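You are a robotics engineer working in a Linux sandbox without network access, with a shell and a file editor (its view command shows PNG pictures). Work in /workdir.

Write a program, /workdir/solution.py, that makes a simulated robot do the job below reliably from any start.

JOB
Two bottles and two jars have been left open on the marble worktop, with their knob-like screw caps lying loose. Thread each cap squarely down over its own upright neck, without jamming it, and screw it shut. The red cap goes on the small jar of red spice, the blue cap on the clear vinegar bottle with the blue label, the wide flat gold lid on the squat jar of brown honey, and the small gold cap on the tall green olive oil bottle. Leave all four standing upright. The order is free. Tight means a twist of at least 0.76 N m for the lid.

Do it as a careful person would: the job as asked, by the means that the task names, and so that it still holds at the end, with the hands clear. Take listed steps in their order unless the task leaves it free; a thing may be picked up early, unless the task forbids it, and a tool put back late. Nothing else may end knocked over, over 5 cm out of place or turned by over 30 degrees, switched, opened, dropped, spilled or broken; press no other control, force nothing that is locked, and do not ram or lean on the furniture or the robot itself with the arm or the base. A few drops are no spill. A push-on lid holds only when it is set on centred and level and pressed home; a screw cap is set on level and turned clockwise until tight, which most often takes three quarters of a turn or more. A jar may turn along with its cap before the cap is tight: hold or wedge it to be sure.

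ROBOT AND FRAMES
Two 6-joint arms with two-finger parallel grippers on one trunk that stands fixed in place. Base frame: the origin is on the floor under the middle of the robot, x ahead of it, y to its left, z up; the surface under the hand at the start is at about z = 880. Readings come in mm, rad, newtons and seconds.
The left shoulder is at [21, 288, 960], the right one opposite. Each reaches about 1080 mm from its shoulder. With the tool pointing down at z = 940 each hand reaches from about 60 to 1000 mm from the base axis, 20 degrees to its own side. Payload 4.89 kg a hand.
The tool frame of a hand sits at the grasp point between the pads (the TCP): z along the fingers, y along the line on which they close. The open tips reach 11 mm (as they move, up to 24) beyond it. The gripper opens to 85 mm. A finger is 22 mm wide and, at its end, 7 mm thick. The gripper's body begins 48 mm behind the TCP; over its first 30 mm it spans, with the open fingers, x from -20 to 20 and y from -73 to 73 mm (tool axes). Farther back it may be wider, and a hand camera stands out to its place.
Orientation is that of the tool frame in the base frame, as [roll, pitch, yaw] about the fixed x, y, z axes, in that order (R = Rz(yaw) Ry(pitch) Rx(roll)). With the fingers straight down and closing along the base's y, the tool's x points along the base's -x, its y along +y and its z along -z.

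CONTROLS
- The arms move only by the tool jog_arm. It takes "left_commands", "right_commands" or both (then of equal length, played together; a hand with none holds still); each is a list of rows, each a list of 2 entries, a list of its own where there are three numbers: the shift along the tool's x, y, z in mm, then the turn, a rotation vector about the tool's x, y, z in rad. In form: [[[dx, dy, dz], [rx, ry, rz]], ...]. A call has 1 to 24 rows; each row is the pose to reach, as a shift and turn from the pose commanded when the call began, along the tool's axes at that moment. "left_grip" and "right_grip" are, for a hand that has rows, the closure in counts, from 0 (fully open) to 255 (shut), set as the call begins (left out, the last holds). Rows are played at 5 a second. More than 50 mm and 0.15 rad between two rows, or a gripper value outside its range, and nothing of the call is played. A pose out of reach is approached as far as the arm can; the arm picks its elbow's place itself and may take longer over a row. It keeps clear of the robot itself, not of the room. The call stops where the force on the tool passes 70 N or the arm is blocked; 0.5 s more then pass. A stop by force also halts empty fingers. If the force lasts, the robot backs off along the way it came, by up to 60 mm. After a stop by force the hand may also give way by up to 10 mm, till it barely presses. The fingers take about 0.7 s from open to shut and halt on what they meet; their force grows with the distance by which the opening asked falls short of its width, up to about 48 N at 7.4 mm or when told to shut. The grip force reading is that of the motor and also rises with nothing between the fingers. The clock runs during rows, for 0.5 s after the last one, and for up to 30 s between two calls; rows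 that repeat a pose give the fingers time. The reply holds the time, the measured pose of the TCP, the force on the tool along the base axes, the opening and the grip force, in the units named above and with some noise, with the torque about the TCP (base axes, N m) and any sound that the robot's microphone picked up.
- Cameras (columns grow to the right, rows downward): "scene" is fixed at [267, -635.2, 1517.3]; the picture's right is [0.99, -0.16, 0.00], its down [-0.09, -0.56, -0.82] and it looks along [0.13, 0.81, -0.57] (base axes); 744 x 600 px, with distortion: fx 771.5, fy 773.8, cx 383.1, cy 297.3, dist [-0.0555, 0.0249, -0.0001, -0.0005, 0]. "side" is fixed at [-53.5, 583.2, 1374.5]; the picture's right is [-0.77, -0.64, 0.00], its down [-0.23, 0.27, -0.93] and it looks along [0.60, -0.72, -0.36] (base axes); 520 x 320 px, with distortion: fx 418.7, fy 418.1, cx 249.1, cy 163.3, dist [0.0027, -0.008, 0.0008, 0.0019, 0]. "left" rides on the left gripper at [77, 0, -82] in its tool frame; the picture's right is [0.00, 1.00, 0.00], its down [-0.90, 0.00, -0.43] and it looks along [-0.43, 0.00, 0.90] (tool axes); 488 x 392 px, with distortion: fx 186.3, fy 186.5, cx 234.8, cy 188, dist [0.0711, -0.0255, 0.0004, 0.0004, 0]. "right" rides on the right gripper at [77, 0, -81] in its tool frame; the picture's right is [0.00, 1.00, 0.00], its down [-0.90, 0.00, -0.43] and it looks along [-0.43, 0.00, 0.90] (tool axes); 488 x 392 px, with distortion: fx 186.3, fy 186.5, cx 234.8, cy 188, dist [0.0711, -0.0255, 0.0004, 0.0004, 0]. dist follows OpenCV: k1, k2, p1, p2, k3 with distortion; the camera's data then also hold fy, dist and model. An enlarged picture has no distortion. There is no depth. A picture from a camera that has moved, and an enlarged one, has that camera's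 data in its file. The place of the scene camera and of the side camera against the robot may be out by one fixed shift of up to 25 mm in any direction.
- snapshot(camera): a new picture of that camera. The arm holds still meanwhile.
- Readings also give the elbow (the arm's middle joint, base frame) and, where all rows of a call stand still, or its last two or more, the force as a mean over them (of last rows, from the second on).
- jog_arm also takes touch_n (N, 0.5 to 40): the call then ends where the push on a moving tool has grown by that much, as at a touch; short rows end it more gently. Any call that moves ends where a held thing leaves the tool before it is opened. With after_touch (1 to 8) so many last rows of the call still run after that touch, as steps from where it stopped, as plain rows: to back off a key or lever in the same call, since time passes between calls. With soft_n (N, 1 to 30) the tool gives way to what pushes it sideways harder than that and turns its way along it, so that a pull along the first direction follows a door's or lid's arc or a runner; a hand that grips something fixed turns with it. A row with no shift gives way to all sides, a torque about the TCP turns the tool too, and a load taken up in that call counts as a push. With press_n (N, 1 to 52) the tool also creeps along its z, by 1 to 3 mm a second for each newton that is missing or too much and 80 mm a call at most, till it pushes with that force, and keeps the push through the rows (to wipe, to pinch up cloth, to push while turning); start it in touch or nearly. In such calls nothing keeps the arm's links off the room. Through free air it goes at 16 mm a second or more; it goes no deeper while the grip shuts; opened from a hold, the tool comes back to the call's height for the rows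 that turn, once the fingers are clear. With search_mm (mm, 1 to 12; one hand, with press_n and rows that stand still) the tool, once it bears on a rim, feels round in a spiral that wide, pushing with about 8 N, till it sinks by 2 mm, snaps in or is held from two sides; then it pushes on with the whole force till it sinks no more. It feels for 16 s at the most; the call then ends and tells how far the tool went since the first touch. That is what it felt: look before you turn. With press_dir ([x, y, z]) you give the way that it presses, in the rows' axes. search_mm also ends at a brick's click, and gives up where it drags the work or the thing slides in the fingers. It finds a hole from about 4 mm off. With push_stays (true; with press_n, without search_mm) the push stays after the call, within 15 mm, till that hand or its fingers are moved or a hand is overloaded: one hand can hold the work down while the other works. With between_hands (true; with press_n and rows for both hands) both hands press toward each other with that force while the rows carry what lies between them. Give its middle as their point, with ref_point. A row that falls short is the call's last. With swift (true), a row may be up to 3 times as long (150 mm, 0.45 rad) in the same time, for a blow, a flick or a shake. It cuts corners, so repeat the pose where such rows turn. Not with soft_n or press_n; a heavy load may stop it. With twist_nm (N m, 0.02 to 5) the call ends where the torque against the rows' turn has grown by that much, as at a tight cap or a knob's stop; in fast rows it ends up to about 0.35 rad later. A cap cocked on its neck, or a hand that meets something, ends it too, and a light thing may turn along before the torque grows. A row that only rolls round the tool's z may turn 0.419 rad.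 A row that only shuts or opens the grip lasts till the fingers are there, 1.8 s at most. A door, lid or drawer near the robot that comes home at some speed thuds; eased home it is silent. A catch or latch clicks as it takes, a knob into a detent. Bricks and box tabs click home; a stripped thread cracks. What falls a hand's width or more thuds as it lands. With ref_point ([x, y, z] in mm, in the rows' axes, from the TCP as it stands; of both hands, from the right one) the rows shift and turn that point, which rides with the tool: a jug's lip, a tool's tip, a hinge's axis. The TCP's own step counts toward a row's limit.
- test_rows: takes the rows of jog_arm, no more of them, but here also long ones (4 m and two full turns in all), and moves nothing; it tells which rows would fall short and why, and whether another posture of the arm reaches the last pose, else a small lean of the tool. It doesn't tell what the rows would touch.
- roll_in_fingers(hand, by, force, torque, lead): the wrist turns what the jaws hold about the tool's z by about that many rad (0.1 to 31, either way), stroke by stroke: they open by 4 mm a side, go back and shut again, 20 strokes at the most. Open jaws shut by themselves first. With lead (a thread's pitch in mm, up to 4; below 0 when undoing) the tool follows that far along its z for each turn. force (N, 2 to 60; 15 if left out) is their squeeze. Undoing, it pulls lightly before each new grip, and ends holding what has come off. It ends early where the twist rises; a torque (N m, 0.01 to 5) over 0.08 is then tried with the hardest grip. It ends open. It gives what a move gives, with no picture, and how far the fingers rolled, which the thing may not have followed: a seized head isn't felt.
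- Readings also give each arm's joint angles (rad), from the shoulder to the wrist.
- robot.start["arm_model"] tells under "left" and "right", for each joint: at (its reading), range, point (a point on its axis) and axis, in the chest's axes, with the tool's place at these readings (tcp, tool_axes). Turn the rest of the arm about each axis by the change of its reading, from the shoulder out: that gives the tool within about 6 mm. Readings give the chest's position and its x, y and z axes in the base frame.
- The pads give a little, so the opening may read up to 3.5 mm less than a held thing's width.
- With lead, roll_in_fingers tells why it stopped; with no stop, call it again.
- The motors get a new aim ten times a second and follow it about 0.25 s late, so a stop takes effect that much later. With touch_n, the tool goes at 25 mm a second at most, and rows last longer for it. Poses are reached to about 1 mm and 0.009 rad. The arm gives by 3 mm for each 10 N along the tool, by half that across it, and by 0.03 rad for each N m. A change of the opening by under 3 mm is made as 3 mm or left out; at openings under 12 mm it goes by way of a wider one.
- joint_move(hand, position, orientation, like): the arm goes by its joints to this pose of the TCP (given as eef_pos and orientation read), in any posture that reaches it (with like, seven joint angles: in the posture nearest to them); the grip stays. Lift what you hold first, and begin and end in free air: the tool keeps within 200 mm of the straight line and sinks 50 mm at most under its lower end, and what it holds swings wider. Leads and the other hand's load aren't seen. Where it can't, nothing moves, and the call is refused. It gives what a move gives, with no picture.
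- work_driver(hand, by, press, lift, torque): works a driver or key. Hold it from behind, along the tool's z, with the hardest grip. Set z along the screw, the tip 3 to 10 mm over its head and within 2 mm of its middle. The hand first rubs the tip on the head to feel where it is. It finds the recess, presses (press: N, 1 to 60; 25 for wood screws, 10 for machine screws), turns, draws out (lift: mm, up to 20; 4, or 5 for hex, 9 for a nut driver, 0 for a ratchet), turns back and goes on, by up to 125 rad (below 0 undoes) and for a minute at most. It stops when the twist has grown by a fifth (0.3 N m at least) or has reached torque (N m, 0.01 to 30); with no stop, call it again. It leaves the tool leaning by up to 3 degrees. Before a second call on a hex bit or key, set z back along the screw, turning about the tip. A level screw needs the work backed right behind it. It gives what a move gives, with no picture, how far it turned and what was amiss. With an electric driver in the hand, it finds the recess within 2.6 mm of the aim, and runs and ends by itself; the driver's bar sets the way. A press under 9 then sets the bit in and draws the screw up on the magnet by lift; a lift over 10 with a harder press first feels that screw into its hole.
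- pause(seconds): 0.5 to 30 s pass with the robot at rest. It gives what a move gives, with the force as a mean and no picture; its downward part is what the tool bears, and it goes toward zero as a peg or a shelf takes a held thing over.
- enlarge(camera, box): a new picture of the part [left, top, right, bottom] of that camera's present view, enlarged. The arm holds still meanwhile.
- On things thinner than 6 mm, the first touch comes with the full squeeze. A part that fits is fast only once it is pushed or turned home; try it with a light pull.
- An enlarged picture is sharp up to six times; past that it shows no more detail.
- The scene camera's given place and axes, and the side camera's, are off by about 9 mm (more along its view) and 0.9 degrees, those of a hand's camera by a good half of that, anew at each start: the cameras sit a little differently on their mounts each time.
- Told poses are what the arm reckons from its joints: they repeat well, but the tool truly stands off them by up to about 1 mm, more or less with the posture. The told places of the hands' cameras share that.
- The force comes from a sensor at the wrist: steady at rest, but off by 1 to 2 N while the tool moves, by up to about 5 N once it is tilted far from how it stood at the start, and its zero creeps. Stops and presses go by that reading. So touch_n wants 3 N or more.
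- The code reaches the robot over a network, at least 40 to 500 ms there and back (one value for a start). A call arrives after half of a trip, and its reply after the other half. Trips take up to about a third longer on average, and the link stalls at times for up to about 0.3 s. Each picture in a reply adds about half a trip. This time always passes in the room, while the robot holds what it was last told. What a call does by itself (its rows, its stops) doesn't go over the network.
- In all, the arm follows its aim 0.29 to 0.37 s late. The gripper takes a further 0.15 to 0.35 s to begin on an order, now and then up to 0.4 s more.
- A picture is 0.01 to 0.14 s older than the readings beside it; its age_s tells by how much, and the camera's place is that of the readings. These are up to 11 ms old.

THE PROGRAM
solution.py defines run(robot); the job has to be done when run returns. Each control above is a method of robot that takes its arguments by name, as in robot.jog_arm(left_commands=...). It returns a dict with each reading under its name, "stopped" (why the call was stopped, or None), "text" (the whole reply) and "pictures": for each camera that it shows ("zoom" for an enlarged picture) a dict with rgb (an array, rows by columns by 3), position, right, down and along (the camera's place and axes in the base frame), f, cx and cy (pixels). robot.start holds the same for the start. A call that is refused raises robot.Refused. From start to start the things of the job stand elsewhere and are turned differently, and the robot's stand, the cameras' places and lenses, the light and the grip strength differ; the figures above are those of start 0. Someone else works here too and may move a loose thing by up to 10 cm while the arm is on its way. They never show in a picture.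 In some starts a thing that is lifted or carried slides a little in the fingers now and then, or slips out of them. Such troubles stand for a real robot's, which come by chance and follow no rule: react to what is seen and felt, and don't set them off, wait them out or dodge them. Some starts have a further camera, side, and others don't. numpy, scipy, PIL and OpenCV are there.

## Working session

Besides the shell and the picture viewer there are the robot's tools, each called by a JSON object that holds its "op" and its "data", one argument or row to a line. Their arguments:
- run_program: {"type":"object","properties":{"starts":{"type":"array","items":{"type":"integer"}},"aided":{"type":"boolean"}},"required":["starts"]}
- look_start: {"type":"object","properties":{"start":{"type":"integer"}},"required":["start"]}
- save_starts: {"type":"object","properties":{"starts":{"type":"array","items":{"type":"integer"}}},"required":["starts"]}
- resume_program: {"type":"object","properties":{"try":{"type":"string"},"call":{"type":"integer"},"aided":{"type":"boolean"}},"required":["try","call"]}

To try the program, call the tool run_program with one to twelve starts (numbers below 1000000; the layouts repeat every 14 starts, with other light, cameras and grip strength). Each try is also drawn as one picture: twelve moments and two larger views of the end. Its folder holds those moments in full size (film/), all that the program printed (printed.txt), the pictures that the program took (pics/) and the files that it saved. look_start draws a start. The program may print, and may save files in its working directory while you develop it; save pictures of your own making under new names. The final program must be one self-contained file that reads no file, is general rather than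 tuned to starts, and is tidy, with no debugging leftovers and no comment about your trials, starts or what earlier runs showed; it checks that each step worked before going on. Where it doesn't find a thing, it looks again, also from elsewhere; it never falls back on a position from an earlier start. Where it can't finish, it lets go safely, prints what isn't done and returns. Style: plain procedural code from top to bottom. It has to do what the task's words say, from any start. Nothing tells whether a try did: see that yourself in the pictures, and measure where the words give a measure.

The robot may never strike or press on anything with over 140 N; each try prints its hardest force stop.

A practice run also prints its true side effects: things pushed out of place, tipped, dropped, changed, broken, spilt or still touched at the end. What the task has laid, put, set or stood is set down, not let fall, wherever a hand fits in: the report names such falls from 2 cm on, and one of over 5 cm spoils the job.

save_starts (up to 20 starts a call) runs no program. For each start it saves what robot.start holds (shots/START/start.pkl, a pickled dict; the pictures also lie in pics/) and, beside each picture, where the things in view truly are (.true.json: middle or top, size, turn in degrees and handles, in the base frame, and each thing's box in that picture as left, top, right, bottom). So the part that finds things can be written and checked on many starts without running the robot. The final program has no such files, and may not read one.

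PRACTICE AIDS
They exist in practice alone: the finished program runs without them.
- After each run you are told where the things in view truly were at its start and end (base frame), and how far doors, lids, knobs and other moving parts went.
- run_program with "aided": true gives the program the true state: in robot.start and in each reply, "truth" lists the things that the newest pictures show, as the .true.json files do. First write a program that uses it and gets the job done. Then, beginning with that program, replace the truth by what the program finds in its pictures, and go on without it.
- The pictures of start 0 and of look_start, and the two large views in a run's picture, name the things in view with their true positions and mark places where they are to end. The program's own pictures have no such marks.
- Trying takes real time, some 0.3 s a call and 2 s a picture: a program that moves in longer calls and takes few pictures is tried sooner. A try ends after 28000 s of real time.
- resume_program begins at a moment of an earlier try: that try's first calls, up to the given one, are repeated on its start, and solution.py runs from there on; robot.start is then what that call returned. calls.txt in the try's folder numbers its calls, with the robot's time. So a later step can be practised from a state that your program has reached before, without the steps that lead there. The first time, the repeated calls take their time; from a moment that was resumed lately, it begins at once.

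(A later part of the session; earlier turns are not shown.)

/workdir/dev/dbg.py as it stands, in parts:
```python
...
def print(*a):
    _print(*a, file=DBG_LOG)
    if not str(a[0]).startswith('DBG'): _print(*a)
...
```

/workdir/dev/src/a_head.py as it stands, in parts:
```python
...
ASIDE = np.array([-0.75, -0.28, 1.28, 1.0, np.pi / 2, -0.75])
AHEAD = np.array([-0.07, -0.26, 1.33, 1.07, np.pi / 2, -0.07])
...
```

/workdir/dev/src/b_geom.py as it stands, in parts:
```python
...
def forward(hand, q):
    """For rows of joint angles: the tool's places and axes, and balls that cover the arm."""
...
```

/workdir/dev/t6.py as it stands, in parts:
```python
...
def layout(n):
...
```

```bash
cd /workdir/dev && grep -v -E "DBG (find|mount|sight)" ../runs/017_start4/log.txt | cut -c1-250 | tail -90; grep -h "DBG leg" ../runs/017_start3/log.txt | head -60
```

```text
    ~~~~~~~~~~~^^^^^^^^^^^^^
  File "solution.py", line 936, in hold_vessel
    swing(state, holder, plan['way'][-1])
    ~~~~~^^^^^^^^^^^^^^^^^^^^^^^^^^^^^^^^
  File "solution.py", line 366, in swing
    state['now'] = state['robot'].joint_move(
                   ~~~~~~~~~~~~~~~~~~~~~~~~~^
        hand=hand, position=places[0].tolist(), like=np.insert(q, 2, 0).tolist(),
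        ^^^^^^^^^^^^^^^^^^^^^^^^^^^^^^^^^^^^^^^^^^^^^^^^^^^^^^^^^^^^^^^^^^^^^^^^^
        orientation=Rotation.from_matrix(axes[0]).as_euler('xyz').tolist())
        ^^^^^^^^^^^^^^^^^^^^^^^^^^^^^^^^^^^^^^^^^^^^^^^^^^^^^^^^^^^^^^^^^^^
           ~~~~~~~~~~~~^^
Refused: it found no way there; nothing moved
 clock: 433.6
left_eef_pos: [402.6, 309.2, 1317.4]
left_orientation: [3.138, 0.0, -3.136]
left_force: [-0.8, -0.3, -0.5]
left_wrist_torque: [0.05, -0.11, -0.01]
left_finger_gap: 32.3
left_gripper_force: 36.0
left_joint angles: [-0.066, -0.26, 0.0, 1.328, 1.07, 1.574, -0.061]
left_elbow: [-49.0, 405.8, 1371.0]
right_eef_pos: [454.2, 140.5, 1311.1]
right_orientation: [-2.573, -1.065, -0.581]
right_force: [0.5, 3.4, 0.2]
right_wrist_torque: [-0.29, 0.01, -0.47]
right_finger_gap: 85.1
right_gripper_force: 0.1
right_joint angles: [1.03, 0.257, 0.0, 1.415, 2.566, 2.431, -2.306]
right_elbow: [109.1, -323.9, 1371.0]
chest position: [-0.0, -0.1, 959.8]
chest axes: [[1.0, 0.0001, 0.0], [-0.0001, 1.0, 0.0], [0.0, 0.0, 1.0]]
DBG leg right [ 1.03  0.26  1.42  2.57  2.43 -2.31] [ 0.44  0.08  1.37  2.04  2.14 -1.79]
DBG leg right [ 0.44  0.08  1.37  2.04  2.14 -1.78] [-0.16 -0.1   1.32  1.52  1.86 -1.27]
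DBG leg right [-0.16 -0.1   1.32  1.52  1.85 -1.27] [-0.75 -0.28  1.28  1.    1.57 -0.75]
DBG plan 465.4 oil bottle left: 72 az-4 t20 u1 h125 n42 e21 b37
DBG 488.0 picked [378.7, 220.4, 906.5] [-3.14, 0.002, -2.568] F [-0.5, -0.3, 0.6] Tz 0.0 gap 32.3 35.5 | F [0.8, -0.1, 0.3] Tz -0.02 [('lid', [379.0, 221.0, 890.0], 90.0, 0)] []
DBG leg right [-0.75 -0.28  1.28  1.    1.57 -0.75] [-0.16 -0.1   1.32  1.52  1.86 -1.27]
DBG leg right [-0.16 -0.1   1.32  1.52  1.86 -1.27] [ 0.44  0.08  1.37  2.05  2.14 -1.79]
DBG leg right [ 0.44  0.08  1.37  2.04  2.14 -1.78] [ 1.03  0.26  1.42  2.57  2.43 -2.31]
DBG leg right [ 1.03  0.26  1.42  2.57  2.43 -2.31] [ 1.18  0.52  1.45  2.68  2.68 -2.33]
Trouble: it found no way there; nothing moved
DBG trouble 497.7 Traceback (most recent call last):
  File "solution.py", line 1124, in run
    next_step(state)
    ~~~~~~~~~^^^^^^^
  File "solution.py", line 1112, in next_step
    return close_vessel(state, plan)
  File "solution.py", line 1091, in close_vessel
    hold_vessel(state, plan)
    ~~~~~~~~~~~^^^^^^^^^^^^^
  File "solution.py", line 936, in hold_vessel
    swing(state, holder, plan['way'][-1])
    ~~~~~^^^^^^^^^^^^^^^^^^^^^^^^^^^^^^^^
  File "solution.py", line 366, in swing
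    state['now'] = state['robot'].joint_move(
                   ~~~~~~~~~~~~~~~~~~~~~~~~~^
        hand=hand, position=places[0].tolist(), like=np.insert(q, 2, 0).tolist(),
        ^^^^^^^^^^^^^^^^^^^^^^^^^^^^^^^^^^^^^^^^^^^^^^^^^^^^^^^^^^^^^^^^^^^^^^^^^
        orientation=Rotation.from_matrix(axes[0]).as_euler('xyz').tolist())
        ^^^^^^^^^^^^^^^^^^^^^^^^^^^^^^^^^^^^^^^^^^^^^^^^^^^^^^^^^^^^^^^^^^^
           ~~~~~~~~~~~~^^
Refused: it found no way there; nothing moved
 clock: 497.7
left_eef_pos: [401.3, 310.6, 1316.6]
left_orientation: [-3.142, 0.005, 3.14]
left_force: [-0.7, -0.5, -1.1]
left_wrist_torque: [0.09, -0.11, -0.01]
left_finger_gap: 32.3
left_gripper_force: 35.7
left_joint angles: [-0.073, -0.269, 0.0, 1.339, 1.075, 1.569, -0.075]
left_elbow: [-51.9, 405.1, 1369.9]
right_eef_pos: [454.6, 140.1, 1311.6]
right_orientation: [-2.571, -1.068, -0.581]
right_force: [0.7, 4.1, -0.1]
right_wrist_torque: [-0.33, -0.01, -0.56]
right_finger_gap: 85.1
right_gripper_force: 0.2
right_joint angles: [1.03, 0.257, 0.0, 1.415, 2.569, 2.431, -2.309]
right_elbow: [109.0, -324.1, 1370.8]
chest position: [-0.0, -0.1, 959.8]
chest axes: [[1.0, 0.0001, 0.0], [-0.0001, 1.0, 0.0], [0.0, 0.0, 1.0]]
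DBG leg left [-0.75 -0.28  1.28  0.99  1.57 -0.75] [-0.39 -0.12  1.28  0.77  0.93 -0.59]
DBG leg left [-0.39 -0.12  1.27  0.78  0.94 -0.58] [-0.04  0.05  1.27  0.56  0.29 -0.43]
DBG leg left [-0.04  0.05  1.27  0.56  0.3  -0.42] [ 0.29  0.2   1.27  0.36 -0.29 -0.29]
DBG leg left [ 0.29  0.2   1.26  0.34 -0.29 -0.3 ] [ 0.6   0.34  1.26  0.17 -0.85 -0.15]
DBG leg left [ 0.6   0.34  1.26  0.16 -0.86 -0.15] [ 0.91  0.48  1.26 -0.03 -1.41 -0.01]
DBG leg left [ 0.92  0.48  1.26 -0.02 -1.41 -0.01] [ 1.14  0.6   1.06  0.02 -2.01  0.03]
DBG leg left [ 1.13  0.59  1.09  0.03 -1.97  0.04] [ 0.75  0.62  1.07  0.22 -1.51  0.17]
DBG leg left [ 0.76  0.62  1.07  0.21 -1.51  0.16] [ 0.6   0.45  1.02  0.33 -0.94  0.01]
DBG leg left [ 0.6   0.45  1.02  0.33 -0.94  0.01] [ 0.45  0.28  0.97  0.45 -0.37 -0.14]
DBG leg left [ 0.45  0.28  0.97  0.44 -0.37 -0.15] [ 0.41  0.26  0.98  0.47 -0.29 -0.17]
DBG leg left [ 0.4   0.25  0.99  0.47 -0.3  -0.16] [ 0.05  0.09  1.07  0.64  0.29 -0.35]
DBG leg left [ 0.04  0.08  1.09  0.65  0.29 -0.34] [-0.35 -0.1   1.18  0.82  0.93 -0.55]
DBG leg left [-0.35 -0.1   1.18  0.82  0.93 -0.55] [-0.75 -0.28  1.28  1.    1.57 -0.75]
DBG leg right [-0.75 -0.28  1.28  1.    1.57 -0.75] [-0.5  -0.27  1.41  0.84  0.93 -0.6 ]
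DBG leg right [-0.49 -0.27  1.41  0.84  0.94 -0.6 ] [-0.24 -0.26  1.54  0.67  0.29 -0.46]
DBG leg right [-0.24 -0.26  1.53  0.66  0.29 -0.48] [-0.02 -0.25  1.66  0.52 -0.29 -0.33]
DBG leg right [-0.02 -0.25  1.66  0.53 -0.29 -0.32] [ 0.22 -0.24  1.77  0.37 -0.89 -0.19]
DBG leg right [ 0.22 -0.24  1.78  0.37 -0.89 -0.19] [ 0.45 -0.23  1.89  0.21 -1.48 -0.06]
DBG leg right [ 0.46 -0.23  1.89  0.22 -1.48 -0.06] [ 0.69 -0.22  2.01  0.06 -2.08  0.08]
DBG leg right [ 0.72 -0.2   1.99  0.06 -2.14  0.09] [ 0.47 -0.21  1.87  0.22 -1.52 -0.05]
DBG leg right [ 0.48 -0.21  1.87  0.22 -1.53 -0.05] [ 0.23 -0.22  1.76  0.37 -0.91 -0.19]
DBG leg right [ 0.23 -0.22  1.75  0.37 -0.91 -0.19] [-0.01 -0.24  1.64  0.53 -0.29 -0.33]
DBG leg right [-0.01 -0.24  1.64  0.54 -0.29 -0.32] [-0.24 -0.25  1.53  0.68  0.29 -0.46]
DBG leg right [-0.24 -0.25  1.52  0.67  0.29 -0.46] [-0.5  -0.27  1.4   0.84  0.93 -0.61]
DBG leg right [-0.5  -0.27  1.41  0.84  0.93 -0.61] [-0.75 -0.28  1.28  1.    1.57 -0.75]
DBG leg right [-0.75 -0.28  1.28  1.    1.57 -0.76] [-0.46 -0.16  1.28  0.85  0.93 -0.62]
DBG leg right [-0.45 -0.16  1.28  0.85  0.93 -0.62] [-0.16 -0.04  1.28  0.7   0.29 -0.49]
DBG leg right [-0.16 -0.04  1.28  0.71  0.3  -0.48] [ 0.1   0.06  1.29  0.57 -0.29 -0.37]
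DBG leg right [ 0.1   0.06  1.28  0.56 -0.29 -0.38] [ 0.43  0.19  1.29  0.4  -0.99 -0.22]
DBG leg right [ 0.43  0.2   1.29  0.4  -0.99 -0.22] [ 0.75  0.32  1.29  0.24 -1.69 -0.07]
DBG leg right [ 0.75  0.32  1.3   0.24 -1.69 -0.07] [ 1.07  0.45  1.3   0.08 -2.39  0.07]
DBG leg right [ 1.09  0.48  1.26  0.05 -2.43  0.08] [ 0.84  0.38  1.26  0.18 -1.9  -0.03]
DBG leg right [ 0.84  0.38  1.26  0.18 -1.9  -0.03] [ 0.59  0.28  1.26  0.31 -1.36 -0.14]
DBG leg right [ 0.59  0.27  1.26  0.3  -1.35 -0.14] [ 0.35  0.17  1.27  0.43 -0.83 -0.25]
DBG leg right [ 0.35  0.17  1.27  0.44 -0.83 -0.25] [ 0.1   0.07  1.27  0.56 -0.29 -0.36]
DBG leg right [ 0.1   0.07  1.27  0.57 -0.29 -0.36] [-0.16 -0.04  1.27  0.7   0.29 -0.48]
DBG leg right [-0.16 -0.04  1.27  0.69  0.29 -0.49] [-0.46 -0.16  1.28  0.85  0.93 -0.62]
DBG leg right [-0.46 -0.16  1.28  0.85  0.92 -0.62] [-0.75 -0.28  1.28  1.    1.57 -0.75]
DBG leg left [-0.75 -0.28  1.28  1.    1.57 -0.75] [-0.48 -0.26  1.41  0.84  0.93 -0.6 ]
DBG leg left [-0.48 -0.26  1.41  0.84  0.93 -0.6 ] [-0.22 -0.23  1.53  0.67  0.29 -0.46]
DBG leg left [-0.22 -0.23  1.53  0.66  0.29 -0.45] [ 0.02 -0.21  1.65  0.51 -0.29 -0.32]
DBG leg left [ 0.02 -0.22  1.65  0.52 -0.29 -0.32] [ 0.24 -0.2   1.75  0.37 -0.83 -0.2 ]
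DBG leg left [ 0.24 -0.2   1.75  0.37 -0.83 -0.2 ] [ 0.47 -0.18  1.86  0.23 -1.37 -0.07]
DBG leg left [ 0.46 -0.18  1.86  0.23 -1.36 -0.07] [ 0.69 -0.16  1.96  0.09 -1.91  0.05]
DBG leg left [ 0.65 -0.18  1.98  0.09 -1.84  0.04] [ 0.44 -0.2   1.87  0.22 -1.32 -0.08]
DBG leg left [ 0.44 -0.2   1.87  0.23 -1.33 -0.08] [ 0.23 -0.21  1.77  0.36 -0.81 -0.2 ]
DBG leg left [ 0.23 -0.21  1.77  0.36 -0.81 -0.2 ] [ 0.01 -0.23  1.66  0.5  -0.29 -0.32]
DBG leg left [ 0.01 -0.22  1.66  0.49 -0.29 -0.33] [-0.22 -0.24  1.54  0.66  0.29 -0.45]
DBG leg left [-0.23 -0.24  1.54  0.65  0.29 -0.45] [-0.49 -0.26  1.41  0.83  0.93 -0.6 ]
DBG leg left [-0.49 -0.26  1.41  0.83  0.93 -0.6 ] [-0.75 -0.28  1.28  1.    1.57 -0.75]
```

```bash
cd /workdir/dev && cat t6.py; cat ../runs/017_start3/printed.txt; ls ../runs/017_start3/pics | wc -l; du -sh ../runs/*; df -h /workdir
```

```text
import pickle,json,glob,time,sys
for f in ('a_head','b_geom','c_move','d_see','e_plan'): exec(open(f'/workdir/dev/src/{f}.py').read())
np.set_printoptions(suppress=True,linewidth=200,precision=2)
def layout(n):
    th={}
    for f in glob.glob(f'/workdir/shots/{n}/pics/*.true.json'):
        for t in json.load(open(f))['things']: th[t['name']]=t
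    place={k:np.array(th[v]['centre'][:2]) for k,v in {'spice jar':'spice jar','honey jar':'honey jar','vinegar bottle':'bottle of white vinegar','oil bottle':'olive oil bottle'}.items()}
    caps={'red cap':(370,40),'blue cap':(370,-100),'gold lid':(380,150),'small gold cap':(380,270)}
    which={32:'blue cap',39:'red cap',60:'gold lid',33:'small gold cap'}[int(th['lid']['size'][0])]
    sh=np.array(th['lid']['centre'][:2])-caps[which]
    place.update({k:v+sh for k,v in caps.items()})
    st=dict(place=place,first=dict(place),table=880.,capped=set(),faces=(np.radians(th['olive oil bottle']['yaw'])+np.pi/4)%(np.pi/2)-np.pi/4,front=min(p[0] for p in place.values()),now={},aim={},mount={h:np.zeros(7) for h in HANDS})
    for h in HANDS: put(st,h,ASIDE)
    return st
def put(st,h,q,gap=85):
    p,R=forward(h,q)[:2]; st['aim'][h]=(p[0],R[0])
    st['now'].update({h+'_joint angles':np.insert(q,2,0),h+'_finger_gap':gap,h+'_eef_pos':p[0],h+'_orientation':Rotation.from_matrix(R[0]).as_euler('xyz')})
def show(st,P):
    z=P['axes'][:,2]
    r=swing_route(st,P['holder'],ASIDE,P['way'][-1],arm_balls(P['capper'],P['wait'],85))
    return f"{P['capper'][0]}: {P['score']:.0f} az{np.degrees(np.arctan2(z[1],z[0])):.0f} t{np.degrees(np.arcsin(-z[2])):.0f} u{P['axes'][2,0]:.0f} h{P['height']} q5={P['way'][-1][4]:.1f} n{P['rolls'].stop-P['rolls'].start} e{P['ease']:.0f} b{P['between']:.0f} r{len(r)} w{P['wait'][0]}"
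if __name__=='__main__':
  print(forward('left',AHEAD)[:2])
  for n in [int(a) for a in sys.argv[1:]] or [0,1,3,4,5,6,7,8,9,10,11,12,13]:
    st=layout(n)
    for name,v in VESSELS.items():
        for k in range(3):
            t=time.time(); P=plan_closing(st,name)
            if P: print(n,name[:3],show(st,P),f'{time.time()-t:.0f}s'); break
            try: who,hand,axes,spot=plan_shift(st,name)
            except RuntimeError as e: print(n,name,e); break
            print(n,name[:3],'SHIFT',who,hand,spot-st['place'][who]); st['place'][who]=spot
        st['capped'].add(name); del st['place'][v['cap']]
The blue cap is tight on the vinegar bottle.
The red cap is tight on the spice jar.
The small gold cap is tight on the oil bottle.
The gold lid is tight on the honey jar.
120
11M	../runs/002_start0
17M	../runs/003_start0
6.8M	../runs/004_start0
3.9M	../runs/005_start0
3.6M	../runs/006_start0
6.5M	../runs/007_start0
7.6M	../runs/007_start10
19M	../runs/008_start0
23M	../runs/008_start10
3.7M	../runs/009_start0
5.0M	../runs/010_start0
4.9M	../runs/011_start0
6.7M	../runs/012_start0
50M	../runs/013_start1
5.4M	../runs/014_start1
5.8M	../runs/015_start1
29M	../runs/016_start1
38M	../runs/017_start3
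36M	../runs/017_start4
20M	../runs/017_start5
Filesystem      Size  Used Avail Use% Mounted on
/dev/vda        252G  1.8G   80G   3% /
```

View /workdir/runs/017_start3/film.png

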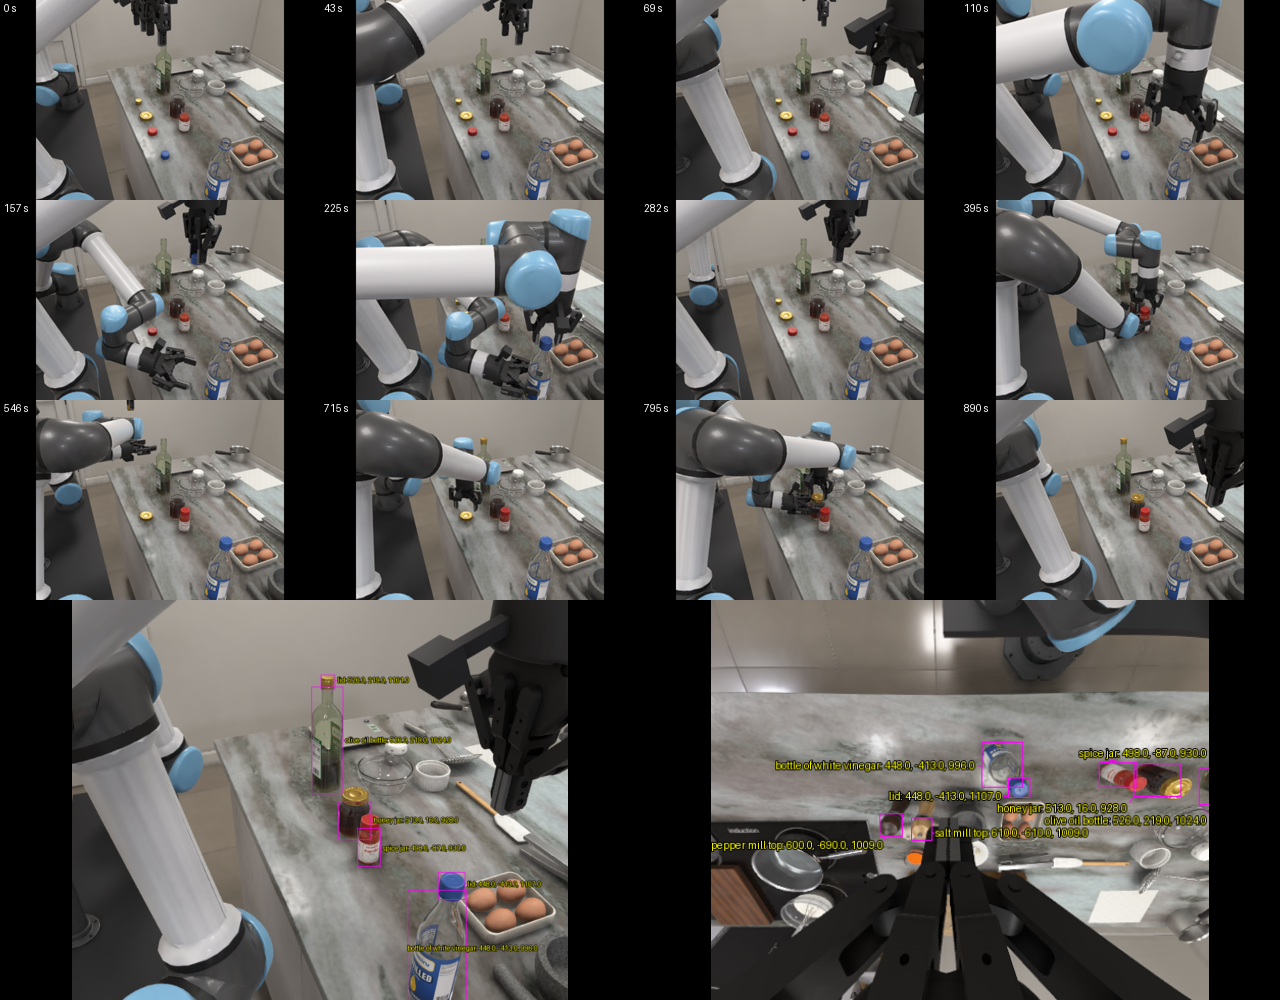

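```bash
cd /workdir/dev && python3 - <<'E'
exec(open('t6.py').read().split("if __name__")[0])
print(forward('left',ASIDE)[0],forward('left',AHEAD)[0])
for n in [0,1,3,4,5,6,7,8,9,10,11,12,13]:
    st=layout(n); print(n,{k[:6]:tuple(int(a) for a in v) for k,v in st['place'].items()})
E
ls /workdir/shots
```

```text
[[ 379.92  534.9  1338.25]] [[ 403.16  309.73 1316.92]]
0 {'spice ': (447, -11), 'honey ': (536, 95), 'vinega': (492, -223), 'oil bo': (522, 183), 'red ca': (370, 40), 'blue c': (370, -100), 'gold l': (380, 150), 'small ': (380, 270)}
1 {'spice ': (459, -149), 'honey ': (511, -24), 'vinega': (521, -358), 'oil bo': (529, 199), 'red ca': (370, -60), 'blue c': (370, -200), 'gold l': (380, 50), 'small ': (380, 170)}
3 {'spice ': (499, -87), 'honey ': (513, 16), 'vinega': (448, -413), 'oil bo': (526, 219), 'red ca': (370, -60), 'blue c': (370, -200), 'gold l': (380, 50), 'small ': (380, 170)}
4 {'spice ': (442, -123), 'honey ': (474, 6), 'vinega': (449, -247), 'oil bo': (494, 206), 'red ca': (370, -10), 'blue c': (370, -150), 'gold l': (380, 100), 'small ': (380, 220)}
5 {'spice ': (438, -89), 'honey ': (425, 116), 'vinega': (442, -307), 'oil bo': (494, 224), 'red ca': (320, -10), 'blue c': (320, -150), 'gold l': (330, 100), 'small ': (330, 220)}
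6 {'spice ': (425, -143), 'honey ': (496, 22), 'vinega': (411, -436), 'oil bo': (441, 154), 'red ca': (320, -60), 'blue c': (320, -200), 'gold l': (330, 50), 'small ': (330, 170)}
7 {'spice ': (420, -23), 'honey ': (512, 136), 'vinega': (478, -279), 'oil bo': (509, 303), 'red ca': (370, 40), 'blue c': (370, -100), 'gold l': (380, 150), 'small ': (380, 270)}
8 {'spice ': (417, -205), 'honey ': (437, -57), 'vinega': (416, -394), 'oil bo': (481, 121), 'red ca': (320, -60), 'blue c': (320, -200), 'gold l': (330, 50), 'small ': (330, 170)}
9 {'spice ': (437, -4), 'honey ': (504, 150), 'vinega': (471, -332), 'oil bo': (470, 273), 'red ca': (370, -10), 'blue c': (370, -150), 'gold l': (380, 100), 'small ': (380, 220)}
10 {'spice ': (375, -76), 'honey ': (469, 72), 'vinega': (404, -204), 'oil bo': (457, 187), 'red ca': (320, -10), 'blue c': (320, -150), 'gold l': (330, 100), 'small ': (330, 220)}
11 {'spice ': (316, -121), 'honey ': (442, 59), 'vinega': (326, -394), 'oil bo': (422, 203), 'red ca': (320, -60), 'blue c': (320, -200), 'gold l': (330, 50), 'small ': (330, 170)}
12 {'spice ': (397, -49), 'honey ': (479, 134), 'vinega': (500, -59), 'oil bo': (434, 267), 'red ca': (320, -10), 'blue c': (320, -150), 'gold l': (330, 100), 'small ': (330, 220)}
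13 {'spice ': (305, -86), 'honey ': (446, -30), 'vinega': (422, -285), 'oil bo': (444, 114), 'red ca': (320, -10), 'blue c': (320, -150), 'gold l': (330, 100), 'small ': (330, 220)}
0
1
10
11
12
13
14
15
17
18
19
3
4
5
6
7
8
9
```

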